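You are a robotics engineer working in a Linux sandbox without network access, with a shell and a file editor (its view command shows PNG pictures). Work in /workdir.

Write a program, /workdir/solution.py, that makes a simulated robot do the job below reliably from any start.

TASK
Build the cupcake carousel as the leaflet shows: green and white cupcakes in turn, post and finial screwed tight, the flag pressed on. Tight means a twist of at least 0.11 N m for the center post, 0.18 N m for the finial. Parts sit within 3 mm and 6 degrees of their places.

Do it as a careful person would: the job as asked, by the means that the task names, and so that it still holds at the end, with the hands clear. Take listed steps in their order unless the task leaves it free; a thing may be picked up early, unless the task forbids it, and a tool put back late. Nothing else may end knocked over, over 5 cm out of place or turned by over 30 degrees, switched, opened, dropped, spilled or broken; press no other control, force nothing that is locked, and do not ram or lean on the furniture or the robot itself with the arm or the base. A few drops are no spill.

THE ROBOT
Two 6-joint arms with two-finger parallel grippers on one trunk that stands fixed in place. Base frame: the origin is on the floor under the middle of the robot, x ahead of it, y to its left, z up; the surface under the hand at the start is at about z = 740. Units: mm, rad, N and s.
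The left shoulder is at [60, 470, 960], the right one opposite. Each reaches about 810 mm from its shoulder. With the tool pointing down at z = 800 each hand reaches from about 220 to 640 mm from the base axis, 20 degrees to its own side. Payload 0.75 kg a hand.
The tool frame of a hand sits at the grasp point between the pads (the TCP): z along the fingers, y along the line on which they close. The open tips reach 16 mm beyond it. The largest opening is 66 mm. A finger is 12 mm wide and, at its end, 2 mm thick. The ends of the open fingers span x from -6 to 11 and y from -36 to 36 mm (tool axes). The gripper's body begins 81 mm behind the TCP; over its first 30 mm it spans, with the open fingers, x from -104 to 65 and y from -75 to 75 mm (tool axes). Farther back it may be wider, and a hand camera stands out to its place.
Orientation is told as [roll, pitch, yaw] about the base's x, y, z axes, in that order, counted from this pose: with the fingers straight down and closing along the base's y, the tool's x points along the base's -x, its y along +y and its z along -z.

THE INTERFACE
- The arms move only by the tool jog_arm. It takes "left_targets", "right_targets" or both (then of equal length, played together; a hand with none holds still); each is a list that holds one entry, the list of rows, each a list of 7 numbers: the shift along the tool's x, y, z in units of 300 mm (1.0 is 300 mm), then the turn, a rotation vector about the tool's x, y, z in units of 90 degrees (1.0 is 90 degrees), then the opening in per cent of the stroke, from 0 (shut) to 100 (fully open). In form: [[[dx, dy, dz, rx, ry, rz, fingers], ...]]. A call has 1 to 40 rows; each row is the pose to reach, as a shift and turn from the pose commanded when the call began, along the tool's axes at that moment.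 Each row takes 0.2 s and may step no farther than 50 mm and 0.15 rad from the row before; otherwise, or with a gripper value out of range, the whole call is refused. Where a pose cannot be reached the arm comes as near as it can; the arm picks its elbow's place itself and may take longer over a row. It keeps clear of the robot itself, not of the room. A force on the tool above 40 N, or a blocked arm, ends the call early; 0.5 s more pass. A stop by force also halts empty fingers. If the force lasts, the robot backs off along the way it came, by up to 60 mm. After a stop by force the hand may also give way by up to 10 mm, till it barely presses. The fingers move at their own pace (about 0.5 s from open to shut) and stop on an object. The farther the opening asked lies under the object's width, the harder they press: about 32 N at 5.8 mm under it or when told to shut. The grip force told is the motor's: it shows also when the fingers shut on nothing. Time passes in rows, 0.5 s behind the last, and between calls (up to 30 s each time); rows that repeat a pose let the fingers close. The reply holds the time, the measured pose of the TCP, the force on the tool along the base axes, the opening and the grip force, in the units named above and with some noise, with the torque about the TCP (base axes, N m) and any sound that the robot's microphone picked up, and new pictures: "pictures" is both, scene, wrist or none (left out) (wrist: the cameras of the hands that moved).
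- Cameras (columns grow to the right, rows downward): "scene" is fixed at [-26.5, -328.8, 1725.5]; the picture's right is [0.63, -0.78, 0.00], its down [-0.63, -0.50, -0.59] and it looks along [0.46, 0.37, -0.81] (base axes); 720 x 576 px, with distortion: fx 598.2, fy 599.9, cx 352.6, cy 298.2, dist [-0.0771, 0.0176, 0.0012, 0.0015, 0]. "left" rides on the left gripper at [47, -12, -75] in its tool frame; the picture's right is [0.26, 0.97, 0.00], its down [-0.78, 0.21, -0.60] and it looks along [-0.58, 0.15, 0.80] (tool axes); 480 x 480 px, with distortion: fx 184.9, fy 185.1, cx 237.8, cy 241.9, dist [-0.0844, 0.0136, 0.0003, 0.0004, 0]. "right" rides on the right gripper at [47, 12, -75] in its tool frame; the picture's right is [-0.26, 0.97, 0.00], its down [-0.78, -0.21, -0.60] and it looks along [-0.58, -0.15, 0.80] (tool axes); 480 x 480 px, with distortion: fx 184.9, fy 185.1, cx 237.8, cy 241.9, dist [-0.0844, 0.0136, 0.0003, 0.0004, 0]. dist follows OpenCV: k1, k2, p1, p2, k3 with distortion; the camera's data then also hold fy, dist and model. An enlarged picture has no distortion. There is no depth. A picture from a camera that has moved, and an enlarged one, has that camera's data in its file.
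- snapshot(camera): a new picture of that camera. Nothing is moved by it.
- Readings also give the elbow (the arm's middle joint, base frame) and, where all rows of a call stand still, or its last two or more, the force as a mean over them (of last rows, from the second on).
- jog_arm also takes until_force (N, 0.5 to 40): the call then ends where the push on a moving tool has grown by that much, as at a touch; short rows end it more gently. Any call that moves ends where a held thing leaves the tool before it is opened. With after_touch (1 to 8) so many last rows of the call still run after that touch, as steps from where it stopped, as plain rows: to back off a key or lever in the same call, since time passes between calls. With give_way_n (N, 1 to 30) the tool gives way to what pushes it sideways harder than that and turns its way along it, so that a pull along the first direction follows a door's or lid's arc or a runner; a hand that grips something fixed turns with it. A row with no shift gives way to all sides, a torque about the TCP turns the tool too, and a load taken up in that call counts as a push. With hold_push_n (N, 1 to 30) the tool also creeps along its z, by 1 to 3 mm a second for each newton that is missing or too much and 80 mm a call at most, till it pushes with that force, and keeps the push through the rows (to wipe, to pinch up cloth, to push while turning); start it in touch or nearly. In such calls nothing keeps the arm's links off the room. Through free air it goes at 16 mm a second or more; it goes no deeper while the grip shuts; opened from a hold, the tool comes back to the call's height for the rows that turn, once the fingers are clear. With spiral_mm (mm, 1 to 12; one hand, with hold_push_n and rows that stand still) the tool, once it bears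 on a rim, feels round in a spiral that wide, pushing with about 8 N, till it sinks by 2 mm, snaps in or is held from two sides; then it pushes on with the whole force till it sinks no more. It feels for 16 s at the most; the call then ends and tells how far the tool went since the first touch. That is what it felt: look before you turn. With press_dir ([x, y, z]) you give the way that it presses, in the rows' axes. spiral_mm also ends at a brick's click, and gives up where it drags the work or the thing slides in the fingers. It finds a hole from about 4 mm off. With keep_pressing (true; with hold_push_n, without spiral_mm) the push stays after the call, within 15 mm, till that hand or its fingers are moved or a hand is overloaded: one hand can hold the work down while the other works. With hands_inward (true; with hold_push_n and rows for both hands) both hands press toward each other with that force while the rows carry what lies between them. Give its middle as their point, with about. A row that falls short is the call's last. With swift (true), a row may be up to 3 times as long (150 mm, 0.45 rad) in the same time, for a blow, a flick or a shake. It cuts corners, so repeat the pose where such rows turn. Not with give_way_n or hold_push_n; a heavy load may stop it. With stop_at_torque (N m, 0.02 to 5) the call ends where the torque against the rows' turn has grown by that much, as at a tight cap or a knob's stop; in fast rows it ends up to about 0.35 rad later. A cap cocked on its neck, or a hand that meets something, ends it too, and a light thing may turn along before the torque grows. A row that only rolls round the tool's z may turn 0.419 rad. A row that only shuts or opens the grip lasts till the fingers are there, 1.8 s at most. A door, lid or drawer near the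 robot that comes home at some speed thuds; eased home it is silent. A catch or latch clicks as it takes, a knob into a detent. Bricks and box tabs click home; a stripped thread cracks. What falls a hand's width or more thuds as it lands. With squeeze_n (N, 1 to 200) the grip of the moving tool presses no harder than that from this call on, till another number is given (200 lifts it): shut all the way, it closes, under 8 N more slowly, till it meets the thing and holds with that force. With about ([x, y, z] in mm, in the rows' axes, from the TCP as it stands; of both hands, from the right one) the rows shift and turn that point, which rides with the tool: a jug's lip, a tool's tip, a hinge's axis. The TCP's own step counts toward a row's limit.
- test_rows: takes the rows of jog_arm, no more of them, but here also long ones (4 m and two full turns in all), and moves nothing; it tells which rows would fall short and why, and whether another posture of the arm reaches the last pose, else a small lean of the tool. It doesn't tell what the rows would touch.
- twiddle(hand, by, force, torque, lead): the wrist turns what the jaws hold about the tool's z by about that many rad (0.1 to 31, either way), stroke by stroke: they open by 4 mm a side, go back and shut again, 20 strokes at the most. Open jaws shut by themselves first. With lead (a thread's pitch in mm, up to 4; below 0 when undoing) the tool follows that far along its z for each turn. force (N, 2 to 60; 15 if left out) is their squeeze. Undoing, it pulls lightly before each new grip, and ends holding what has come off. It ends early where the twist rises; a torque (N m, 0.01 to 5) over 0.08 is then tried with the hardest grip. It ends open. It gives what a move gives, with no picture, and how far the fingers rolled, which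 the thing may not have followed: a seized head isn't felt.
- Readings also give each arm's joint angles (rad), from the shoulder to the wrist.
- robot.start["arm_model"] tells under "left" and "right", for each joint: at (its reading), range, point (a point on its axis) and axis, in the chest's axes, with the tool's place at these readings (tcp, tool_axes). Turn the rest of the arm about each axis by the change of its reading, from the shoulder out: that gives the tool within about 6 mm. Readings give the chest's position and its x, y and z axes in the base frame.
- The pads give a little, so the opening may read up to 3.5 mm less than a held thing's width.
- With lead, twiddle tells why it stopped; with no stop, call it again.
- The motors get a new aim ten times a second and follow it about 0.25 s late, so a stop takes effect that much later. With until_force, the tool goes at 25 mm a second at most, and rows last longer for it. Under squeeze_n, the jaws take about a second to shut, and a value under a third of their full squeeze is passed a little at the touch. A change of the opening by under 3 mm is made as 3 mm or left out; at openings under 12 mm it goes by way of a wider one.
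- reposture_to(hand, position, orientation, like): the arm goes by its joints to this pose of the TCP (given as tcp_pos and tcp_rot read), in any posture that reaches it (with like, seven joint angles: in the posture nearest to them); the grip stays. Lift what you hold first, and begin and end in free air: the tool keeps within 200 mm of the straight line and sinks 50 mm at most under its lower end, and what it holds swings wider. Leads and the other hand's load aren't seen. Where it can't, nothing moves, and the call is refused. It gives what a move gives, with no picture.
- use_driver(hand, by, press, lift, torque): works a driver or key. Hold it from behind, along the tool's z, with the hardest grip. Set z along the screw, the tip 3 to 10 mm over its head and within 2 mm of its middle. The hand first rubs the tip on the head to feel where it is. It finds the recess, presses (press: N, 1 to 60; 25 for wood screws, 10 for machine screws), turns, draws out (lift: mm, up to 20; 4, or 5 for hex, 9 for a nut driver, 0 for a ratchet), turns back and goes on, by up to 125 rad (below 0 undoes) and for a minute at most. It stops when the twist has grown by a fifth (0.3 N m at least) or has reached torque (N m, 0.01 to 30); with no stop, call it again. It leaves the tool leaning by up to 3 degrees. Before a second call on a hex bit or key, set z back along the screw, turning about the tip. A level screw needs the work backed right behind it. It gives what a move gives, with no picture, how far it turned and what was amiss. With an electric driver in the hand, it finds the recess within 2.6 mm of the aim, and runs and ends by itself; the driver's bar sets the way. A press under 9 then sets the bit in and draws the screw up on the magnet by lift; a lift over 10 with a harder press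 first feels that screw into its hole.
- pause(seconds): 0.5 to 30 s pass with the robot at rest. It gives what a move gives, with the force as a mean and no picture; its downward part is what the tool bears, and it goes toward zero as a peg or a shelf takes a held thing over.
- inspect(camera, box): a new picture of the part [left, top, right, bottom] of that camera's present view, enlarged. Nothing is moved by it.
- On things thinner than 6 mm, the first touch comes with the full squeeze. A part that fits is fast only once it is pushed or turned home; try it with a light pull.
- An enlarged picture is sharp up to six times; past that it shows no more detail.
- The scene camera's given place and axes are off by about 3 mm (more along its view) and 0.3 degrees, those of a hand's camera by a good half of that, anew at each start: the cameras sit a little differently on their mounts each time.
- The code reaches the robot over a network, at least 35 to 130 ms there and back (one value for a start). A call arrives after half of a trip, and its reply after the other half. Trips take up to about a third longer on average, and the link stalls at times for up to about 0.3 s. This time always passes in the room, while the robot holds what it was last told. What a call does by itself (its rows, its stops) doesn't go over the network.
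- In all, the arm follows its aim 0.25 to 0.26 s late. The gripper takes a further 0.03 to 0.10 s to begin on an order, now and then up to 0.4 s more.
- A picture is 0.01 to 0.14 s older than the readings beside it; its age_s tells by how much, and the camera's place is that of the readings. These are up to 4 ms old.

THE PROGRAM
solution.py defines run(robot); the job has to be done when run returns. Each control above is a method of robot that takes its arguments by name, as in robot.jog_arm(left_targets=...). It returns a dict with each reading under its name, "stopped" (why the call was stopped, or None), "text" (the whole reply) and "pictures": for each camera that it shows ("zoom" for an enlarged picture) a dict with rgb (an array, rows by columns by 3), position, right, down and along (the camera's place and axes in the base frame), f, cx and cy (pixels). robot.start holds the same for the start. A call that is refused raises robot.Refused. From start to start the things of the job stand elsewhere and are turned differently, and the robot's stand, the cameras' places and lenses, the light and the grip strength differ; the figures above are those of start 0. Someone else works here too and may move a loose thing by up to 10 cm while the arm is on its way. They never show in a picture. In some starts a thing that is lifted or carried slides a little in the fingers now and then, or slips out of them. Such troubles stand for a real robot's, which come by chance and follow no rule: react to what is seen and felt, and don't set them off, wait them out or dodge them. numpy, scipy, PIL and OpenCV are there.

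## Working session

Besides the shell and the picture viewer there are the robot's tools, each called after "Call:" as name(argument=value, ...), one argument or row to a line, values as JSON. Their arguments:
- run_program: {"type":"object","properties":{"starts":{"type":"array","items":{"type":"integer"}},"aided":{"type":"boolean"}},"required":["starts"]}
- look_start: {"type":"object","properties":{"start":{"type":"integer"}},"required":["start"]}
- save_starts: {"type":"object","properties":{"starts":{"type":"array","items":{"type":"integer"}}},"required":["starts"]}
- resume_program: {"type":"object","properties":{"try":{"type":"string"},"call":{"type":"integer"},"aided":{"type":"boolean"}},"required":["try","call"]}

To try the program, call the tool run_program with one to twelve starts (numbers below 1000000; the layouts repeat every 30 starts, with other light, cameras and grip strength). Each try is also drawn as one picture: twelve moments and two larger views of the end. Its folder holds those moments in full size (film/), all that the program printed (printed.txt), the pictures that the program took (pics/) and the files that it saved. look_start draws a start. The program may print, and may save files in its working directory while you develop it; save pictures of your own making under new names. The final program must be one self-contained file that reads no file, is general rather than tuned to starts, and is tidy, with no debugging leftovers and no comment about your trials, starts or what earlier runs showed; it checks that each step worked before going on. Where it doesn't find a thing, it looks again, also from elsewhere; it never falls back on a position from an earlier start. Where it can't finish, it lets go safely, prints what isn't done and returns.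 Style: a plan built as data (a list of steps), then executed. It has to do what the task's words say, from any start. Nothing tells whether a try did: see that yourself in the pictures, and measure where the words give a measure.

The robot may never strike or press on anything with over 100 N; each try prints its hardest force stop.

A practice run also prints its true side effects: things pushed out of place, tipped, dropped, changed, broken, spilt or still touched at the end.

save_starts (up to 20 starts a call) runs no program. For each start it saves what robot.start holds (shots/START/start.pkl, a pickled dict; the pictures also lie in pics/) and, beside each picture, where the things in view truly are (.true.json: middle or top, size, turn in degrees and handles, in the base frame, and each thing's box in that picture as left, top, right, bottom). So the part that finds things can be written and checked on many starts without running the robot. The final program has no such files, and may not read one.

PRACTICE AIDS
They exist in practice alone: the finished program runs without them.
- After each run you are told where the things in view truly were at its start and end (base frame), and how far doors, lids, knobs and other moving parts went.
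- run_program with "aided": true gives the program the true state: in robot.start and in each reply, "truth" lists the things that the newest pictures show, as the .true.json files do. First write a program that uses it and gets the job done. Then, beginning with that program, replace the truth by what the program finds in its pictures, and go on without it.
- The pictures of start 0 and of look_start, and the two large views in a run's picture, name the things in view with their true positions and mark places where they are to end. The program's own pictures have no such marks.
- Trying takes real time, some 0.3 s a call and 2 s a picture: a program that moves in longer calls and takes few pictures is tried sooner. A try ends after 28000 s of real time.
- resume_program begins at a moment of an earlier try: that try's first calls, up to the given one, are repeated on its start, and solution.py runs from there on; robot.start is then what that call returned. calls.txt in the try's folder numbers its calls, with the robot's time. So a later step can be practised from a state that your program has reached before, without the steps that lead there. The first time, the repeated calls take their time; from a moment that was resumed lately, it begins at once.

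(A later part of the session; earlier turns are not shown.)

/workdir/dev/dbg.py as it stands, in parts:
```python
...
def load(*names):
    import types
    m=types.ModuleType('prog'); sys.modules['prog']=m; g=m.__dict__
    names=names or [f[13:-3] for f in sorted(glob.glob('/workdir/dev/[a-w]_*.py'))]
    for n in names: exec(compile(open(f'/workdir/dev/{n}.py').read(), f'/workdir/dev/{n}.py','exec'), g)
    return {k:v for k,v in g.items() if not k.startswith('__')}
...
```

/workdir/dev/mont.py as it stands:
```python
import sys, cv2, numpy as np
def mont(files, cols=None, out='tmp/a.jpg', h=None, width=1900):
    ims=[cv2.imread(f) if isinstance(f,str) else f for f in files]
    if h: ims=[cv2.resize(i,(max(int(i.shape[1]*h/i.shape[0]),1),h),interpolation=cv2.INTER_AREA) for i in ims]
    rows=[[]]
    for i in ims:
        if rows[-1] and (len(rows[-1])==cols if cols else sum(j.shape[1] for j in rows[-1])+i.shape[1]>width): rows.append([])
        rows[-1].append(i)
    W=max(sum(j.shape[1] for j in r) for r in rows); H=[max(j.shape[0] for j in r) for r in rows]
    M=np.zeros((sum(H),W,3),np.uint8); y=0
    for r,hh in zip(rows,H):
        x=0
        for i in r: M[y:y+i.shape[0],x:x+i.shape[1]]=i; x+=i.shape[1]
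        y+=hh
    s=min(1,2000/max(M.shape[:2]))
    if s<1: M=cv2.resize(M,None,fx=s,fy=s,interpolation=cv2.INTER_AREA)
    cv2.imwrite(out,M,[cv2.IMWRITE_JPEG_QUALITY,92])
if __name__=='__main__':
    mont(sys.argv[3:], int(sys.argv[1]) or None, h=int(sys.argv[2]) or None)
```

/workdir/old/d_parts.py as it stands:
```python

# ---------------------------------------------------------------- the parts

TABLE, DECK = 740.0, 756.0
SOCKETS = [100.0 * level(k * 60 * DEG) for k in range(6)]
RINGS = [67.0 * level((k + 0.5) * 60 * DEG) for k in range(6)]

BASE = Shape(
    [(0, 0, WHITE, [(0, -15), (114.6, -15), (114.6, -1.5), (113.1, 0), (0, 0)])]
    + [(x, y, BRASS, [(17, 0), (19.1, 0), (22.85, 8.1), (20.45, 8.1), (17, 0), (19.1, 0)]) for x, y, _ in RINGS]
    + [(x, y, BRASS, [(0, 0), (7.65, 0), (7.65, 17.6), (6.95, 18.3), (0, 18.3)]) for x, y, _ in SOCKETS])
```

```bash
cd /workdir; cat dev/c_kin.py dev/d_parts.py dev/e_find.py
```

```text
# ---------------------------------------------------------------- an arm's chain and bulk

UPPER_ARM, FOREARM, HAND_LENGTH = np.array([59.55, 0, 300.0]), 300.0, 199.75
FLANGE_TO_TOOL = np.array([[0, 0, 1.0], [0, 1, 0], [-1, 0, 0]])
JOINTS = [0, 1, 3, 4, 5, 6]
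FULL_GAP = 66.0


def box_edges(middle, sizes, rotation=np.eye(3)):
    """Small balls (x, y, z, radius) along the edges of a box."""
    ticks = [np.linspace(3 - size / 2, size / 2 - 3, int(size / 16) + 2) for size in sizes]
    points = np.array(list(itertools.product(*ticks)))
    points = points[np.isclose(np.abs(points), np.array(sizes) / 2 - 3).sum(1) > 1]
    return np.c_[points @ rotation.T + middle, np.full(len(points), 4.0)]


# Balls (x, y, z, radius) in the tool's axes. A finger's y counts from its pad; the hand is the left one.
FINGER = np.array([(side * (half - size) + 2, y, z, size) for z, half, thick, size in (
    (14.5, 6, 3, 1.5), (6, 8.5, 5, 2.5), (-6, 12.5, 10, 3), (-19, 17, 14.5, 3), (-33, 22, 19, 3), (-48, 28, 22, 4))
    for side in (-1, 1) for y in {size, thick - size}], float)
HAND = np.vstack([box_edges((0, 0, -79.5), (40, 150, 27)),
                  box_edges((53, -14, -83), (21, 21, 20), swing(Z, unit(np.array([-0.58, 0.15, 0.8])))),
                  box_edges((-85, 0, -119), (42, 43, 26), about(1, 25 * DEG)),
                  [(32, -8, -87, 9), (-40, 0, -118, 15), (-56, 0, -122, 16), (-85, 0, -119, 17)],
                  [(0, y, -80, 17) for y in (-56, -28, 0, 28, 56)], [(0, 0, z, 36) for z in (-118, -145, -172, -200)]])


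class Kinematics:
    """One arm's chain. Angles are waist, shoulder, elbow, forearm roll, wrist and hand roll."""

    def __init__(self, start, side):
        model = start["arm_model"][side]
        self.shoulder = np.array(model["point"][1]) + np.round(start["chest position"])
        mirror = np.sign(model["axis"][0][2])
        self.signs = np.array([mirror, 1, 1, mirror, 1, mirror])
        self.low, self.high = np.array(model["range"])[JOINTS].T

    def chain(self, angles):
        """The tool's pose, with a point on each joint's axis and that axis."""
        links = [0 * X, UPPER_ARM, 0 * X, FOREARM * X, 0 * X, HAND_LENGTH * X]
        angles = angles * self.signs - np.array([0, 0, np.pi / 2, 0, 0, 0])
        position, rotation, points, axes = self.shoulder + 0 * angles[..., :3], np.eye(3), [], []
        for joint, axis in enumerate((2, 1, 1, 0, 1, 0)):
            rotation = rotation @ about(axis, angles[..., joint])
            points.append(position)
            axes.append(rotation[..., axis] * self.signs[joint])
            position = position + rotation @ links[joint]
        return frame(position, rotation @ FLANGE_TO_TOOL), np.stack(points, -2), np.stack(axes, -2)

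    def pose(self, angles):
        return self.chain(angles)[0]

    def jacobian(self, angles):
        pose, points, axes = self.chain(angles)
        return np.c_[np.cross(axes, pose[:3, 3] - points), axes].T

    def solve(self, poses):
        """Joint angles for tool poses. Out of reach, the arm is stretched and has no leeway."""
        wrist = poses[..., :3, 3] - HAND_LENGTH * poses[..., :3, 2] - self.shoulder
        upper, span, kink = length(UPPER_ARM), length(wrist), np.arctan2(UPPER_ARM[0], UPPER_ARM[2])
        rise = np.arccos(np.clip((upper ** 2 + span ** 2 - FOREARM ** 2) / (2 * upper * span), -1, 1))
        bend = np.arccos(np.clip((span ** 2 - upper ** 2 - FOREARM ** 2) / (2 * upper * FOREARM), -1, 1))
        waist, shoulder, elbow = heading(wrist), np.arccos(wrist[..., 2] / span) - rise - kink, bend + kink
        forearm = about(2, waist) @ about(1, shoulder + elbow - np.pi / 2)
        rest = np.swapaxes(forearm, -1, -2) @ poses[..., :3, :3] @ FLANGE_TO_TOOL.T
        roll, spin = np.arctan2(rest[..., 1, 0], -rest[..., 2, 0]), np.arctan2(rest[..., 0, 1], rest[..., 0, 2])
        return np.stack([waist, shoulder, elbow, roll, np.arccos(np.clip(rest[..., 0, 0], -1, 1)), spin], -1) * self.signs

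    def leeway(self, angles):
        """How far the joints are from their ends and from a stretched elbow or wrist, in rad."""
        low = np.maximum(self.low, [-2, -1.2, 0.42, -2.4, 0.17, -3])
        high = np.minimum(self.high, [2, 1.2, 2.75, 2.4, 2.2, 3])
        return np.minimum(angles - low, high - angles).min(-1)

    def balls(self, angles, gap, load=np.zeros((0, 4))):
        """Middles and radii of balls that cover the forearm, the hand and what it holds."""
        poses, points, _ = self.chain(angles)
        finger = FINGER + [0, gap / 2, 0, 0]
        tool = np.vstack([finger, finger * [1, -1, 1, 1], HAND * [1, np.sign(self.shoulder[1]), 1, 1], load])
        shares = np.linspace(0.17, 1, 6)[:, None]
        forearm = points[..., 4:5, :] * (1 - shares) + points[..., 2:3, :] * shares
        return np.concatenate([carry(poses, tool[:, :3]), forearm], -2), np.r_[tool[:, 3], np.full(6, 42)]


# ---------------------------------------------------------------- the parts (z counts from a part's foot)

TABLE = 740.0
SIXTHS = np.arange(6) * 60 * DEG
SOCKETS, RINGS = 100 * level(SIXTHS), 67 * level(SIXTHS + 30 * DEG)


@dataclass(frozen=True, eq=False)
class Kind:
    name: str
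    shape: Shape
    solids: list  # cylinders (x, y, radius, foot, top) that cover it
    probes: list  # points (x, y, z, material) that show its colours
    stand: float = TABLE  # the height of its foot where it waits
    holds: tuple = ()  # heights at which it may be taken, each with how far beyond the TCP that point then lies
    width: float = 0.0  # its width there
    squeeze: float = 200.0
    weight: float = 0.3
    period: float = 0.0  # the turn that maps it on itself; 0 if it is round
    lying: tuple = ()  # the height of its middle and the slant of its axis when it lies on its side


def edge(points, material, inside):
    """Marks along a line where a patch of a material ends; inside is a point of that patch."""
    points = np.array(points, float)
    middles, tangents = (points[1:] + points[:-1]) / 2, unit(np.diff(points, axis=0))
    return np.c_[middles, tangents, unit(middles - inside), np.full(len(middles), material)]


def ring(radius, height, material, offset=0.0):
    return [(x, y, height, material) for x, y, _ in radius * level(SIXTHS + offset)]


def canopy_marks():
    marks = []
    for angle, hole in zip(SIXTHS, SOCKETS + 15 * Z):
        marks.append(edge(hole + 4.6 * level(np.linspace(0, 2 * np.pi, 30)), HOLE, hole))
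        border = np.linspace(86 * X + 15.3 * Z, 22 * X + 49.6 * Z, 70)
        inside = carry(spun(angle + 30 * DEG), border[35])
        marks += [edge(carry(spun(angle + side * DEG), border), GREEN, inside) for side in (15, 45)]
    return np.vstack(marks)


def cupcake(name, frosting, cake):
    shape = Shape([(0, 0, WHITE, [(0, 0), (15.2, 0), (20.6, 22), (0, 22)]),
                   (0, 0, cake, [(0, 22), (20.6, 22), (21.1, 24.5), (19.6, 28.5), (14, 32.5), (0, 32.5)]),
                   (0, 0, frosting, [(0, 33), (15.7, 33), (17.2, 36), (15.5, 41), (4, 53), (0, 53)])],
                  roughness=0.7)
    probes = ring(7, 44, frosting) + ring(33, 0, WOOD)[::2]
    return Kind(name, shape, [(0, 0, 21, 0, 34), (0, 0, 16, 34, 53)], probes, holds=((25, 3), (26, 10)), width=42, squeeze=3.5,
                weight=0.2, lying=(19, 103 * DEG))


BASE = Kind(
    "base",
    Shape([(0, 0, WHITE, [(0, -15), (114.6, -15), (114.6, -1.5), (113.1, 0), (0, 0)])]
          + [(x, y, BRASS, [(17, 0), (19.1, 0), (22.85, 8.1), (20.45, 8.1), (17, 0), (19.1, 0)]) for x, y, _ in RINGS]
          + [(x, y, BRASS, [(0, 0), (7.65, 0), (7.65, 17.6), (6.95, 18.3), (0, 18.3)]) for x, y, _ in SOCKETS]),
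    [(0, 0, 115, -16, 0)] + [(x, y, 23, 0, 8) for x, y, _ in RINGS] + [(x, y, 8, 0, 18) for x, y, _ in SOCKETS],
    ring(30, 0, WHITE) + ring(104, 0, WHITE, 30 * DEG) + ring(100, 12, BRASS) + ring(87, 5, BRASS, 30 * DEG),
    stand=756, period=60 * DEG)
POST = Kind(
    "center post",
    Shape([(0, 0, BRASS, [(0, 0), (9.9, 0), (9.9, 153), (5.9, 153), (5.9, 173.5), (4.6, 175), (0, 175)]),
           (0, 0, STEEL, [(0, 175), (4, 175), (4, 182.4), (3.2, 183.2), (0, 183.2)])]),
    [(0, 0, 10, 0, 153), (0, 0, 6, 153, 183)], [(0, 0, z, BRASS) for z in (15, 50, 85, 120, 145, 162)],
    stand=750, holds=((135, 0), (110, 0)), width=20, weight=2.0, lying=(10, 90 * DEG))
DRUM = Kind(
    "drum",
    Shape([(0, 0, GREEN, [(0, 0), (20.8, 0), (20.8, 7), (18.5, 9), (0, 9)]),
           (0, 0, MIRROR, [(0, 9), (19.5, 9), (19.5, 111), (0, 111)]),
           (0, 0, GREEN, [(0, 111), (18.5, 111), (20.8, 113), (20.8, 120), (0, 120)])]),
    [(0, 0, 21, 0, 120)], ring(16, 119, GREEN) + ring(19, 4, GREEN)[::2],
    holds=((95, 0), (60, 4), (110, 8)), width=40, squeeze=20, weight=0.8, lying=(21, 90 * DEG))
GREEN_CUPCAKE, WHITE_CUPCAKE = cupcake("green cupcake", GREEN, CAKE), cupcake("white cupcake", WHITE, DARK)
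POLE = Kind(
    "pole",
    Shape([(0, 0, BRASS, [(0, 0), (5.65, 0), (5.65, 114.5), (3.5, 114.5), (3.5, 128), (2.6, 130.7), (1, 132), (0, 132)])]),
    [(0, 0, 6, 0, 132)], [(0, 0, z, BRASS) for z in (25, 45, 65, 85, 105, 120)],
    stand=744, holds=((100, 3), (80, 3)), width=11.5, weight=0.5, lying=(6, 90 * DEG))
CANOPY = Kind(
    "canopy",
    Shape([(0, 0, WHITE, [(0, 12), (115.3, 12), (115.3, 15), (88, 15), (17.8, 50), (0, 50)]),
           (0, 0, BRASS, [(0, 50), (17.8, 50), (17.8, 68), (0, 68)])], canopy_marks()),
    [(0, 0, 116, 0, 16), (0, 0, 82, 16, 24), (0, 0, 66, 24, 32), (0, 0, 50, 32, 40), (0, 0, 34, 40, 47),
     (0, 0, 18, 47, 68)],
    [(0, 0, 62, BRASS)] * 2 + ring(68, 25, GREEN, 30 * DEG) + ring(68, 25, WHITE) + ring(105, 15, WHITE, 30 * DEG),
    holds=((61, 8),), width=36, weight=2.0, period=60 * DEG)
FINIAL = Kind(
    "finial",
    Shape([(0, 0, BRASS, [(0, 0), (13.1, 0), (13.1, 8.9), (10.2, 9.4), (10.2, 10.1), (11.9, 11.6), (13.6, 14.7),
                          (13.6, 17.5), (11.6, 22.4), (2.5, 26.6), (2.5, 35), (1.3, 36.8), (0, 36.8)])]),
    [(0, 0, 13.5, 0, 24), (0, 0, 3, 24, 37)], [(0, 0, 12, BRASS)] + ring(8, 5, BRASS)[::2] + ring(8, 17, BRASS)[1::2],
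    holds=((16, 7),), width=27, weight=0.6, lying=(14, 83 * DEG))
FLAG = Kind(
    "flag",
    Shape([(0, 0, WHITE, [(0, 0), (6.5, 0), (6.5, 15), (2.1, 17), (2.1, 55), (3, 57), (1.2, 60), (0, 60)])],
          np.vstack([edge(np.linspace(root, (37, 0, 45), 35), ORANGE, (14, 0, 45)) for root in ((3, 0, 55), (3, 0, 35))])),
    [(0, 0, 6.5, 0, 17), (0, 0, 3, 17, 60), (10, 0, 5, 37, 54), (20, 0, 5, 40, 51), (32, 0, 5, 43, 48)],
    [(0, 0, 11, WHITE), (8, 0, 45, ORANGE), (0, 0, 6, WHITE), (16, 0, 45, ORANGE)] + ring(16, 0, WOOD)[::2],
    stand=750, holds=((11, 9),), width=13, weight=0.1, period=2 * np.pi, lying=(5, 94 * DEG))


# ---------------------------------------------------------------- finding parts

class Placed:
    """A pose that rides on a parent's and that a fit may change."""

    def __init__(self, offset=np.eye(4), parent=None):
        self.offset, self.parent, self.change = offset, parent, np.zeros(6)

    @property
    def pose(self):
        local = self.offset @ nudge(self.change)
        return local if self.parent is None else self.parent.pose @ local

    def ride_on(self, parent, pose=None):
        pose = self.pose if pose is None else pose
        self.parent, self.change[:] = parent, 0
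        self.offset = pose if parent is None else inverse(parent.pose) @ pose

    def keep_change(self):
        self.ride_on(self.parent)


class Part(Placed):
    def __init__(self, kind, pose):
        super().__init__(pose)
        self.kind, self.done = kind, False

    def freedom(self, shift, rise=0.0, tilt=0.0, spin=0.15):
        """How far its pose may be off, as an unknown of a fit."""
        if slant(self.pose) > 45 * DEG and self.parent is None:
            return self.change, [rise + 2, shift, shift, spin, tilt + 0.05, spin * (self.kind is FLAG)]
        return self.change, [shift, shift, rise, tilt, tilt, spin * bool(self.kind.period)]

    def gap_to(self, other):
        """The room between it and another part, roughly."""
        own = balls_of(self.kind)
        return distances(carry(self.pose, own[:, :3]), solids_of([other])).min(-1).__sub__(own[:, 3]).min()


def balls_of(kind):
    """Balls (x, y, z, radius) that stand for a part."""
    if kind.width > 30 and kind.period or kind is BASE:
        return np.array([(*point, 13) for radius, count, z in ((104, 30, 10), (70, 12, 24), (30, 6, 40))
                         for point in radius * level(np.arange(count) * 2 * np.pi / count) + z * (kind is CANOPY) * Z])
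    return np.array([(x, y, z, radius) for x, y, radius, foot, top in kind.solids
                     for inset in [min(radius, (top - foot) / 2)]
                     for z in np.linspace(foot + inset, top - inset, int((top - foot) / (radius + 8)) + 1)])


def solids_of(parts):
    """Rows of middle, axis, radius and half length of the cylinders that cover the parts."""
    return np.array([(*carry(pose, (x, y, (foot + top) / 2)), *pose[:3, 2], radius, (top - foot) / 2)
                     for part in parts for pose in [part.pose]
                     for x, y, radius, foot, top in part.kind.solids]).reshape(-1, 8)


def distances(points, solids):
    """From each point to each cylinder; below zero inside it."""
    middles, axes = solids[:, :3], solids[:, 3:6]
    along = points @ axes.T - (middles * axes).sum(1)
    square = (points ** 2).sum(-1)[..., None] - 2 * points @ middles.T + (middles ** 2).sum(1) - along ** 2
    side, end = np.sqrt(np.maximum(square, 0)) - solids[:, 6], np.abs(along) - solids[:, 7]
    return np.hypot(np.maximum(side, 0), np.maximum(end, 0)) + np.minimum(np.maximum(side, end), 0)


def resting_poses(kind, lying):
    """The ways in which a kind may rest on the table's point (0, 0)."""
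    if lying:
        height, tilt = kind.lying
        count = 12 if kind.shape.radius < 40 else 36
        return (spun(np.arange(count) * 2 * np.pi / count) @ frame(Z * (TABLE + height), about(1, tilt))
                @ frame(-kind.shape.middle))
    count = {0: 1, 60 * DEG: 8}.get(kind.period, 18)
    return spun(np.arange(count) * kind.period / count) @ frame(Z * kind.stand)


def likeness(views, kind, rest, places):
    """How well the colours fit a kind at each of these places, from 0 to 1."""
    probes = [probe for probe in kind.probes if probe[3] != WOOD or slant(rest) < 0.1]
    backs = [inverse(view.pose) for view in views]
    total, alive = np.zeros(len(places)), np.arange(len(places))
    for count, (*point, material) in enumerate(probes, 1):
        votes, seen = 0.1, 0.3
        for view, back in zip(views, backs):
            pixels = view.pixels(carry(back, places[alive] + carry(rest, point)))
            sees = view.sees(pixels)
            votes, seen = votes + view.sample(view.map(material, True), pixels) * sees, seen + sees
        total[alive] += votes / seen
        alive = alive[total[alive] > 0.3 * count - 0.06 * (count - 1) ** 1.2 - 0.1]
    return total / len(probes)


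def find(views, kind, count, known, lying=False, area=((200, -650), (820, 760))):
    """The likeliest parts of a kind that the views show, besides the known ones, each with its likelihood."""
    step = 7 if kind.shape.radius > 100 else 4
    (x0, y0), (x1, y1) = area
    places = np.array(np.meshgrid(np.arange(x0, x1, step), np.arange(y0, y1, step), 0.0)).reshape(3, -1).T
    rests = resting_poses(kind, lying)
    scores = np.array([likeness(views, kind, rest, places) for rest in rests])
    best, candidates = scores.max(0), []
    for _ in range(60):
        index = best.argmax()
        if best[index] < 0.25 or len(candidates) >= count + 3 + count // 2:
            break
        ways = np.argsort(-scores[:, index])[:1] if not lying else range(len(rests)) if len(rests) < 20 else \
            scores[:, index].argmax() - np.array([0, len(rests) // 2])
        parts = [Part(kind, frame(places[index]) @ rests[way]) for way in ways]
        if all(parts[0].gap_to(other) > -8 for other in known):
            rated = [(agreement(fit(views, [part], [part.freedom(8)], (8, 4, 2), known)[:, 0]), part) for part in parts]
            match, part = max(rated, key=lambda pair: pair[0])
            candidates.append((match * np.sqrt(best[index]), part))
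        best[length(places - places[index]) < max(kind.solids[0][2], 14)] = 0
    found = []
    for score, part in sorted(candidates, key=lambda pair: -pair[0]):
        if all(part.gap_to(other) > -5 for _, other in found):
            part.keep_change()
            found.append((score, part))
    return found[:count]
```

```bash
cd /workdir; cat dev/f_arm.py dev/g_plan.py dev/x_watch.py dev/dbg.py; cat tmp/reach.py
```

```text
# ---------------------------------------------------------------- an arm

class Trouble(Exception):
    """A step did not go as planned."""


GIVE = np.array([5.0, 3.0, 2.8, 15.0, 13.0, 15.0]) / 1000  # rad for each N m on a joint
FRICTION = np.array([3.5, 12.0, 6.5, 3.5, 3.5, 5.0]) / 1000  # rad by which a moving joint trails its aim


class Arm:
    """Drives one arm along joint paths, making up for its sag, its friction and the errors of its readings."""

    def __init__(self, robot, side):
        self.robot, self.side, self.chain = robot, side, Kinematics(robot.start, side)
        self.errors, self.trim = np.zeros(18), Placed()
        self.grip, self.load, self.opening = Placed(parent=self), None, FULL_GAP
        self.drift, self.tint = np.zeros(6), DAYLIGHT
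        self.read(robot.start)
        self.aim = self.angles
        self.mount = inverse(self.chain.pose(self.angles)) @ View(robot.start["pictures"][side], self.tint).told

    def read(self, reply):
        self.reply, self.gap = reply, reply[self.side + "_finger_gap"]
        axes = Rotation.from_euler("xyz", reply[self.side + "_tcp_rot"]).as_matrix() @ TOOL_DOWN
        self.angles = self.chain.solve(frame(reply[self.side + "_tcp_pos"], axes))

    def footing(self):
        return frame(self.chain.shoulder) @ nudge(self.errors[12:]) @ frame(-self.chain.shoulder)

    def pose_at(self, angles):
        return self.footing() @ self.chain.pose(angles + self.errors[:6]) @ self.trim.pose

    @property
    def pose(self):
        return self.pose_at(self.angles)

    def solve(self, poses):
        return self.chain.solve(inverse(self.footing()) @ poses @ inverse(self.trim.pose)) - self.errors[:6]

    def balls(self, angles, gap=None, loaded=True):
        load = np.zeros((0, 4))
        if self.load and loaded:
            load = balls_of(self.load.kind)
            load[:, :3] = carry(inverse(self.pose) @ self.load.pose, load[:, :3])
        middles, radii = self.chain.balls(angles + self.errors[:6], self.gap if gap is None else gap, load)
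        return carry(self.footing(), middles), radii

    def view(self, picture):
        """A picture just taken by this hand's camera."""
        angles, told = self.angles, inverse(self.chain.pose(self.angles) @ self.mount)
        return View(picture, self.tint, lambda: self.pose_at(angles) @ self.mount @ nudge(self.errors[6:12]) @ told)

    def sag(self, angles, push=0.0):
        """How far the joints give way to the weights, and to pressing down with so many N."""
        poses, points, axes = self.chain.chain(angles)
        tip = poses[..., :3, 3]
        weights = [(7.8, points[..., 1:3, :].mean(-2), 2), (6.9, points[..., 3:5, :].mean(-2), 4),
                   (7.8, carry(poses, [(-10, 0, -120)])[..., 0, :], 6),
                   ((self.load.kind.weight if self.load else 0) - push, tip, 6)]
        torques = sum(np.cross(axes, place[..., None, :] - points)[..., 2] * -weight / 1000 * (np.arange(6) < joints)
                      for weight, place, joints in weights)
        return GIVE * torques + self.drift

    def settle_aim(self):
        """Gives the arm a known aim where it stands."""
        self.aim = self.angles - self.sag(self.angles)
        pose = self.chain.pose(self.aim)
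        turns = Rotation.from_matrix(pose[:3, :3] @ TOOL_DOWN).as_euler("xyz")
        self.read(self.robot.reposture_to(hand=self.side, position=pose[:3, 3].tolist(), orientation=turns.tolist(),
                                          like=np.insert(self.aim, 2, 0).tolist()))

    def send(self, aims, **options):
        """Plays joint aims as rows, in as many calls as they need."""
        aims, rows = list(aims), []
        while aims:
            back, last = inverse(self.chain.pose(self.aim)), self.aim
            while aims and len(rows) < 40:
                step = change_of(inverse(self.chain.pose(last)) @ self.chain.pose(aims[0]))
                if length(step[:3]) > 46 or length(step[3:]) > 0.14:
                    aims.insert(0, (last + aims[0]) / 2)
                    continue
                last = aims.pop(0)
                row = change_of(back @ self.chain.pose(last)) / np.repeat([300, np.pi / 2], 3)
                rows.append([*row.tolist(), float(np.clip(100 * self.opening / FULL_GAP, 0, 100))])
            self.aim = last
            self.read(self.robot.jog_arm(**{self.side + "_targets": [rows]}, **options))
            rows = []
            if self.reply["stopped"]:
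                reason = self.reply["stopped"]
                self.settle_aim()
                raise Trouble(f"the {self.side} arm was stopped: {reason}")

    def follow(self, path, push=0.0, rest=0, **options):
        """Goes through joint angles, one a row, aiming ahead of each joint by its friction."""
        lead = self.aim + self.sag(self.angles, self.push) - self.angles
        aims, last, self.push = [], self.angles, push
        for angles, sag in zip(path, self.sag(np.array(path), push)):
            lead = np.clip(lead + 2.5 * (angles - last), np.minimum(-FRICTION, np.maximum(lead, -2 * FRICTION)),
                           np.maximum(FRICTION, np.minimum(lead, 2 * FRICTION)))
            aims.append(angles - sag + lead)
            last = angles
        self.send(aims + aims[-1:] * rest, **options)

    def paced(self, corners, speed):
        """Rows along straight lines in joint space that start and end gently; speed is in mm a second."""
        corners = np.array(corners)
        dense = np.vstack([corners[:1]] + [np.linspace(a, b, 9)[1:] for a, b in zip(corners, corners[1:])])
        poses = self.chain.pose(dense)
        spans = np.maximum(length(np.diff(poses[:, :3, 3], axis=0)), 280 * length(np.diff(poses[:, :3, :3], axis=0)
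                                                                                   .reshape(-1, 9)) / np.sqrt(2))
        way = np.r_[0, np.cumsum(np.maximum(spans, 200 * np.abs(np.diff(dense, axis=0)).max(1)) + 1e-6)]
        count = int(way[-1] / (0.2 * speed)) + 2
        steps = np.minimum(np.minimum(np.arange(count) + 1, 0.5 * (count - np.arange(count))), 2)
        return np.array([np.interp(way[-1] * np.cumsum(steps) / steps.sum(), way, joint) for joint in dense.T]).T

    def line_to(self, pose, speed=60.0, **options):
        self.follow(self.paced([self.angles, *self.solve(blend(self.pose, pose, 4))], speed), **options)

    def home_in(self, pose, point=np.zeros(3), within=0.7, tries=5):
        """Corrects the arm till a point (tool axes) is where this pose puts it. Returns what is left, in mm."""
        for attempt in range(tries + 1):
            miss = length(carry(self.pose, point) - carry(pose, point))
            if attempt == tries or (miss < within and length(change_of(inverse(self.pose) @ pose)[3:]) < 0.015 * within):
                return miss
            self.follow([self.solve(pose)])


# ---------------------------------------------------------------- planning

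BEARINGS = np.arange(48) * 7.5 * DEG
LEANS = np.array([-65, -55, -45, -37, -30, -23, -15, 0, 12, 22, 30, 37, 44, 51, 58, 65, 72, 80]) * DEG
BACK_OFF = frame(-Z * np.array([0, 20, 45])[:, None])


class Room:
    """Knows what stands where, and finds grips and ways that keep clear of it."""

    def __init__(self, arms):
        self.arms, self.parts, self.fixtures, self.back_wall = arms, [], np.zeros((0, 8)), 700.0

    def clearance(self, arm, angles, gap=None, loaded=True, without=(), other_arm=True):
        """The least room around an arm at each of these joint angles, up to 40 mm."""
        middles, radii = arm.balls(angles, gap, loaded)
        x, y, z = np.moveaxis(middles, -1, 0)
        room = np.minimum(np.minimum(z - TABLE, 830 - np.abs(y)), self.back_wall + 0.25 * (z - TABLE) - x) - radii
        solids = [self.fixtures, solids_of(p for p in self.parts if p is not arm.load and p not in without)]
        for other in self.arms:
            solids.append([(*other.chain.shoulder - 160 * Z, *Z, 95, 200)])
            if other is not arm and other_arm:
                solids.append([(*middle, *Z, size + 15, size + 15) for middle, size in zip(*other.balls(other.angles))
                               if size > 16])
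        solids, points = np.vstack(solids), middles.reshape(-1, 3)
        reach = (np.hypot(solids[:, 6:7] * np.sqrt(np.maximum(1 - solids[:, 3:6] ** 2, 0)), 0)
                 + solids[:, 7:8] * np.abs(solids[:, 3:6]) + 80)
        near = ((solids[:, :3] + reach > points.min(0)) & (solids[:, :3] - reach < points.max(0))).all(1)
        for block in np.array_split(solids[near], near.sum() * len(points) // 300000 + 1):
            if len(block):
                room = np.minimum(room, distances(np.float32(middles), np.float32(block)).min(-1) - radii)
        return np.minimum(room.min(-1), 40)

    def ease(self, arm, poses, gap, without=()):
        """How comfortably the empty hand reaches all poses along the last axis: 1 is well, below 0 not at all."""
        angles = arm.solve(poses)
        ease = np.minimum(arm.chain.leeway(angles).min(-1) / 0.25, 1)
        ease[np.abs(np.diff(angles, axis=-2)).max((-1, -2), initial=0) > 0.6] = -1
        able = ease > 0
        if able.any():
            room = self.clearance(arm, angles[able], gap, False, without, other_arm=False).min(-1)
            ease[able] = np.minimum(ease[able], np.interp(room, [-20, 0, 2.5, 5, 9, 20], [-1, 0, 0.35, 0.7, 0.9, 1]))
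        return ease

    def grips(self, kind):
        """Tool poses in a part's axes, by height and lean and then by bearing."""
        grips = np.array([frame(Z * height, tool_axes(0.0, lean)) @ frame(-Z * short)
                          for height, short in kind.holds for lean in LEANS])
        return spun(BEARINGS) @ grips[:, None]

    def ease_of_taking(self, arm, part, pose, grips):
        tools = (pose @ grips)[..., None, :, :]
        lifted = raised(tools, 30.0)
        stand_in, self.parts = self.parts, [p for p in self.parts if p is not part] + [Part(part.kind, pose)]
        ease = self.ease(arm, np.concatenate([lifted, tools @ BACK_OFF], -3), part.kind.width + 2 * FINGER_ROOM)
        self.parts = stand_in
        return ease

    def ease_of_placing(self, arm, part, seat, tools):
        tools = tools[..., None, :, :]
        above = raised(tools, np.linspace(seat.depth + 12, 0, 2 + int(seat.depth / 40))[:-1])
        return self.ease(arm, np.concatenate([above, tools @ BACK_OFF], -3), part.kind.width + 8, [part])

    def best_carry(self, arm, part, pose, seat):
        """The easiest grip with which an arm takes a part from a pose to a seat: ease, grip, tool pose at the seat."""
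        grips = self.grips(part.kind)
        taking = self.ease_of_taking(arm, part, pose, grips)
        placing = self.ease_of_placing(arm, part, seat, seat.pose @ grips)
        step = max(1, round(seat.period / BEARINGS[1]))
        pairs = np.array([np.roll(placing, -shift, 1) for shift in range(0, len(BEARINGS), step)])
        leans = np.tile(LEANS, len(part.kind.holds))[:, None]
        ease = np.minimum(taking, pairs.max(0))
        worth = ease + 0.1 * (taking + pairs.max(0)) - 0.12 * np.abs(leans - 15 * DEG)
        worth -= 0.05 * np.repeat(np.arange(len(part.kind.holds)), len(LEANS))[:, None]
        row, column = np.unravel_index(worth.argmax(), worth.shape)
        there = (column + step * pairs[:, row, column].argmax()) % len(BEARINGS)
        return ease[row, column], grips[row, column], seat.pose @ grips[row, there]


FINGER_ROOM = 10.0


class Seat(Placed):
    """Where a part belongs, how deep it sinks into that place, and the turn that maps the place on itself."""

    def __init__(self, offset, parent, depth, period=0.0):
        super().__init__(offset, parent)
        self.depth, self.period = depth, period
import os as _os, signal as _signal, threading as _threading
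def watchdog(seconds):
    def ring(*_): raise KeyboardInterrupt('watchdog')
    _signal.signal(_signal.SIGALRM, ring); _signal.alarm(int(seconds))
    t=_threading.Timer(seconds+90, lambda: _os._exit(3)); t.daemon=True; t.start()
import sys, pickle, glob, json, time
import numpy as np, cv2
np.set_printoptions(precision=2, suppress=True, linewidth=200)
sys.path.insert(0,'/workdir/dev')
from mont import mont
def load(*names):
    import types
    m=types.ModuleType('prog'); sys.modules['prog']=m; g=m.__dict__
    names=names or [f[13:-3] for f in sorted(glob.glob('/workdir/dev/[a-w]_*.py'))]
    for n in names: exec(compile(open(f'/workdir/dev/{n}.py').read(), f'/workdir/dev/{n}.py','exec'), g)
    return {k:v for k,v in g.items() if not k.startswith('__')}
def draw(outlines, scale=1, crop=None):
    v=outlines[0].view
    im=np.clip(v.rgb[...,::-1]*(0.75+0.35*v.open[...,None]),0,255).astype(np.uint8).copy()
    if scale!=1: im=cv2.resize(im,None,fx=scale,fy=scale,interpolation=cv2.INTER_CUBIC)
    for o in outlines:
        for p,n,m,w,s in zip(o.pixels,o.normals,o.misses,o.weight,o.noise):
            q=((p+.5)*scale-.5); cv2.circle(im,tuple(int(x) for x in q*16),12,(0,0,255) if w<0.3 else (255,0,0) if abs(m)<2*s else (0,255,255),-1,cv2.LINE_AA,4)
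    if crop is not None and len(outlines[0].pixels):
        P=outlines[0].pixels; a=np.maximum(P.min(0)-crop,0).astype(int)*scale; b=(P.max(0)+crop).astype(int)*scale
        im=im[a[1]:b[1],a[0]:b[0]]
    return im
import sys; sys.path.insert(0,'dev')
from dbg import *
globals().update(load())
decks=pickle.load(open('tmp/decks.pkl','rb'))
for s,p in ((0,(450,150)),(11,(450,100)),(19,(495,0)),(10,(495,160))): decks[s]=frame([*p,756],about(2,30*DEG))
class R: pass
def scene(s):
    r=R(); r.start=pickle.load(open(f'shots/{s}/start.pkl','rb')); T={}
    for c in('scene','left','right'):
        for t in json.load(open(f'shots/{s}/pics/000_{c}.true.json'))['things']: T[t['name'],tuple(t['centre'])]=t
    arms=[Arm(r,'left'),Arm(r,'right')]; room=Room(arms); base=Part(BASE,decks[s]); room.parts=[base]
    K={'center post':POST,'mirror drum':DRUM,'twisted pole':POLE,'striped canopy':CANOPY,'finial':FINIAL,'mini cupcake':GREEN_CUPCAKE}
    rng=np.random.default_rng(s); fx=[]
    for t in T.values():
        k=K.get(t['name'])
        if k is None: continue
        P=frame([*t['centre'][:2],k.stand],about(2,t['yaw']*DEG))
        if k is FINIAL: P=frame([*t['centre'][:2],0])@resting_poses(k,True)[rng.integers(12)]
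        room.parts.append(Part(k,P))
        if k is POLE: fx.append((*t['centre'][:2],750,*Z,24,10))
        if k is POST:
            room.parts.append(Part(FLAG,P@frame([140,0,0],about(2,np.pi/2))))
            fx+=[(*carry(P,[x,0,-5]),*Z,30,5) for x in range(0,141,35)]
    room.fixtures=np.array(fx); room.back_wall=max(base.pose[0,3]+200,max(p.pose[0,3] for p in room.parts)+28)
    return room,arms,base
def lean_of(g): return np.arctan2(np.hypot(g[0,2],g[1,2]),-g[2,2])/DEG*np.sign(-g[2,0])
if __name__=='__main__':
  for s in map(int,sys.argv[1:]):
    room,arms,base=scene(s); t0=time.time(); out=''
    def do(kind,seats):
        global out
        out+='\n  '+kind.name[:6]
        seats=sorted(seats,key=lambda st:-length(st.pose[:3,3]-arms[0].chain.shoulder))
        for st in seats:
            ps=sorted([p for p in room.parts if p.kind is kind and not p.done],key=lambda p:length(p.pose[:3,3]-arms[0].chain.shoulder))
            if not ps: continue
            best=None
            for p in ps[:(2 if kind is POLE else 6)]+ps[-1:]:
                for a in arms:
                    e,g,T=room.best_carry(a,p,p.pose,st)
                    if best is None or e>best[0]+.05: best=(e,a,p,g)
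                if best[0]>.5: break
            e,a,p,g=best
            out+=' %s%.2f/%.0f'%(a.side[0],e,lean_of(g))
            if e<.3:
                out+='[place '+' '.join('%.2f'%room.ease_of_placing(a,p,st,st.pose@room.grips(kind)).max() for a in arms)+' take '+' '.join('%.2f'%room.ease_of_taking(a,p,p.pose,room.grips(kind)).max() for a in arms)+']'
            p.ride_on(None,st.pose); p.done=True
    do(POST,[Seat(frame(),base,10)]); do(DRUM,[Seat(frame(),base,183)])
    do(GREEN_CUPCAKE,[Seat(frame(r),base,9) for r in RINGS]); do(POLE,[Seat(frame(r+3*Z),base,16) for r in SOCKETS])
    do(CANOPY,[Seat(frame(107*Z),base,31,60*DEG)]); do(FINIAL,[Seat(frame(175*Z),base,9)]); do(FLAG,[Seat(frame(202*Z),base,10)])
    print(s,base.pose[:2,3].round(),'%.0fs'%(time.time()-t0),out.replace('\n  ',' | '),flush=True)
```

View /workdir/start0/pics/000_scene.png

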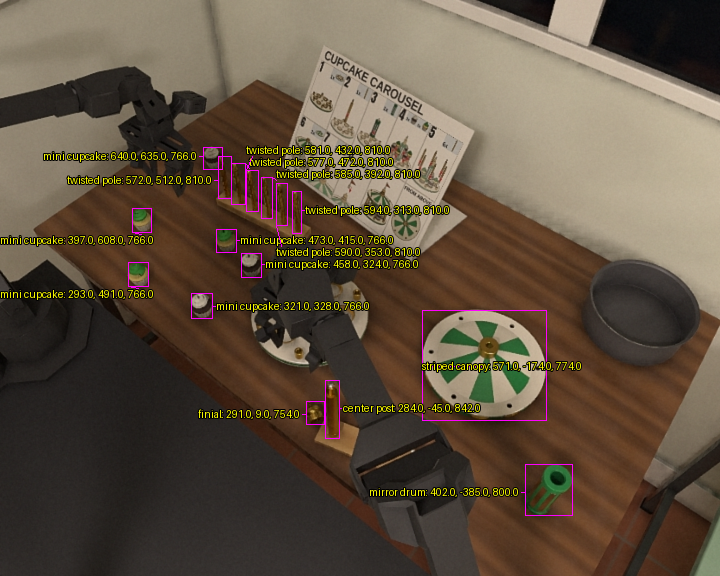

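```bash
cd /workdir; ls runs; cat dev/x_lib2.py; ls runs/008_start*/ | head -30; for f in $(ls runs/00[67]*/pics/*zoom*.json | head -2); do echo $f; cat $f | tr -d ' \n'; echo; done; ls runs/007*/pics | head -20
python3 - <<'E'
import json,glob,collections
for s in range(20):
    T={}
    for c in('scene','left','right'):
        for t in json.load(open(f'shots/{s}/pics/000_{c}.true.json'))['things']: T[t['name'],tuple(t['centre'])]=t
    K={'center post','mirror drum','twisted pole','striped canopy','finial','mini cupcake'}
    print(s,[(t['name'],t['centre'],t.get('size')) for t in T.values() if t['name'] not in K], 'y:',{n[:6]:(min(t['centre'][1] for t in T.values() if t['name']==n),max(t['centre'][1] for t in T.values() if t['name']==n)) for n in ('twisted pole','mini cupcake') if any(t['name']==n for t in T.values())})
E
```

```text
002_start0
003_start1
003_start4
003_start6
003_start7
004_start11
004_start4
004_start7
005_start11
005_start4
005_start7
006_start11
006_start4
007_start12
007_start6
007_start8
008_start0
008_start8
import pickle, time
np.set_printoptions(precision=2, suppress=True, linewidth=200)
LOG=[]
class Bot:
    def __init__(s, robot):
        s.r = robot; s.last = robot.start; s.grip={'left':100,'right':100}; s.cmd={}
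        s.kin={h:Kinematics(robot.start,h) for h in s.grip}
        LOG.append(dict(name='start',tag='',kw={},rep=robot.start,last={k:v for k,v in s.last.items() if k not in ('pictures','arm_model')},cmd={}))
    def call(s, name, tag='', **kw):
        rep = getattr(s.r, name)(**kw)
        if 'left_tcp_pos' in rep or 'right_tcp_pos' in rep: s.last = {**s.last, **rep}
        LOG.append(dict(name=name, tag=tag, kw=kw, rep=rep, cmd=dict(s.cmd), last={k:v for k,v in s.last.items() if k not in ('pictures','arm_model')}))
        return rep
    def q(s,h): return np.array(s.last[h+'_joint angles'])[JOINTS]
    def pose(s, h):
        return frame(s.last[h+'_tcp_pos'], Rotation.from_euler('xyz', s.last[h+'_tcp_rot']).as_matrix() @ TOOL_DOWN)
    def repost(s,h,T,tag='',like=None):
        s.cmd[h]=T
        kw={} if like is None else dict(like=[float(v) for v in np.insert(like,2,0)])
        return s.call('reposture_to',tag,hand=h,position=[float(v) for v in T[:3,3]],orientation=[float(v) for v in Rotation.from_matrix(T[:3,:3]@TOOL_DOWN).as_euler('xyz')],**kw)
    def rows(s,h,Ts,tag='',**kw):
        B=inverse(s.cmd[h]); s.cmd[h]=Ts[-1]
        rows=[[float(v) for v in np.r_[change_of(B@T)/([300]*3+[np.pi/2]*3),s.grip[h]]] for T in Ts]
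        return s.call('jog_arm',tag,**{h+'_targets':[rows]},pictures='none',**kw)
    def joints(s,h,q,tag='',hold=0):
        k=s.kin[h]; q0=k.solve(s.cmd[h],s.q(h))
        for n in range(1,200):
            Ts=[k.pose(q0+(q-q0)*i/n) for i in range(n+1)]
            ch=np.array([change_of(inverse(a)@b) for a,b in zip(Ts,Ts[1:])])
            if np.linalg.norm(ch[:,:3],axis=1).max()<35 and np.linalg.norm(ch[:,3:],axis=1).max()<.13: break
        Ts=Ts[1:]+[Ts[-1]]*hold
        while Ts: r=s.rows(h,Ts[:40],tag); Ts=Ts[40:]
        return r
def save():
    pickle.dump(LOG, open('log.pkl','wb'))
runs/008_start0/:
calls.txt
film
film.png
log.pkl
pics
printed.txt
solution.py

runs/008_start8/:
calls.txt
film
film.png
log.pkl
pics
printed.txt
solution.py
runs/006_start11/pics/005_zoom.json
{"position":[96.9,-641.2,1973.8],"right":[0.8527,-0.5223,0.0],"down":[-0.4304,-0.7027,-0.5665],"along":[0.2959,0.4831,-0.8241],"f":4261.1,"cx":515.4,"cy":293.8,"age_s":0.109}
runs/006_start11/pics/062_zoom.json
{"position":[363.4,66.4,996.8],"right":[-0.5066,0.8622,-0.002],"down":[0.4335,0.2566,0.8639],"along":[0.7453,0.4368,-0.5037],"f":345.9,"cx":290.1,"cy":519.0,"age_s":0.112}
runs/007_start12/pics:
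000_left.json
000_left.png
000_right.json
000_right.png
000_scene.json
000_scene.png
004_scene.json
004_scene.png
005_zoom.json
005_zoom.png
006_zoom.json
006_zoom.png
007_zoom.json
007_zoom.png
008_zoom.json
008_zoom.png
009_zoom.json
009_zoom.png
010_zoom.json
0 [] y: {'twiste': (313.0, 512.0), 'mini c': (324.0, 635.0)}
1 [] y: {'twiste': (171.0, 370.0), 'mini c': (172.0, 387.0)}
2 [] y: {'twiste': (210.0, 410.0), 'mini c': (12.0, 551.0)}
3 [] y: {'twiste': (315.0, 512.0), 'mini c': (152.0, 456.0)}
4 [] y: {'twiste': (294.0, 494.0), 'mini c': (22.0, 456.0)}
5 [] y: {'twiste': (275.0, 475.0), 'mini c': (241.0, 554.0)}
6 [] y: {'twiste': (236.0, 433.0), 'mini c': (-36.0, 424.0)}
7 [] y: {'twiste': (309.0, 506.0), 'mini c': (83.0, 608.0)}
8 [] y: {'twiste': (147.0, 346.0), 'mini c': (276.0, 468.0)}
9 [] y: {'twiste': (273.0, 469.0), 'mini c': (326.0, 558.0)}
10 [] y: {'twiste': (314.0, 514.0), 'mini c': (306.0, 604.0)}
11 [] y: {'twiste': (278.0, 478.0), 'mini c': (73.0, 470.0)}
12 [] y: {'twiste': (216.0, 392.0), 'mini c': (-36.0, 531.0)}
13 [] y: {'twiste': (215.0, 415.0), 'mini c': (41.0, 489.0)}
14 [] y: {'twiste': (217.0, 412.0), 'mini c': (71.0, 414.0)}
15 [] y: {'twiste': (177.0, 377.0), 'mini c': (-79.0, 427.0)}
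16 [] y: {'twiste': (328.0, 527.0), 'mini c': (303.0, 581.0)}
17 [] y: {'twiste': (259.0, 459.0), 'mini c': (185.0, 574.0)}
18 [] y: {'twiste': (109.0, 297.0), 'mini c': (1.0, 464.0)}
19 [] y: {'twiste': (214.0, 414.0), 'mini c': (158.0, 482.0)}
```

```bash
cd /workdir; python3 dev/mont.py 5 0 $(for s in 1 2 3 4 5 6 7 8 9 10 11 12 13 14 15 16 17 18 19 0; do echo shots/$s/pics/000_scene.png; done); python3 -c "
import cv2; a=cv2.imread('tmp/a.jpg'); print(a.shape); cv2.imwrite('tmp/a.jpg',cv2.resize(a,(1800,1152),interpolation=cv2.INTER_AREA))"; cat dev/mont.py; nproc; free -m
```

```text
(1280, 2000, 3)
import sys, cv2, numpy as np
def mont(files, cols=None, out='tmp/a.jpg', h=None, width=1900):
    ims=[cv2.imread(f) if isinstance(f,str) else f for f in files]
    if h: ims=[cv2.resize(i,(max(int(i.shape[1]*h/i.shape[0]),1),h),interpolation=cv2.INTER_AREA) for i in ims]
    rows=[[]]
    for i in ims:
        if rows[-1] and (len(rows[-1])==cols if cols else sum(j.shape[1] for j in rows[-1])+i.shape[1]>width): rows.append([])
        rows[-1].append(i)
    W=max(sum(j.shape[1] for j in r) for r in rows); H=[max(j.shape[0] for j in r) for r in rows]
    M=np.zeros((sum(H),W,3),np.uint8); y=0
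    for r,hh in zip(rows,H):
        x=0
        for i in r: M[y:y+i.shape[0],x:x+i.shape[1]]=i; x+=i.shape[1]
        y+=hh
    s=min(1,2000/max(M.shape[:2]))
    if s<1: M=cv2.resize(M,None,fx=s,fy=s,interpolation=cv2.INTER_AREA)
    cv2.imwrite(out,M,[cv2.IMWRITE_JPEG_QUALITY,92])
if __name__=='__main__':
    mont(sys.argv[3:], int(sys.argv[1]) or None, h=int(sys.argv[2]) or None)
2
               total        used        free      shared  buff/cache   available
Mem:            3984         300        3691          13         211        3683
Swap:              0           0           0
```

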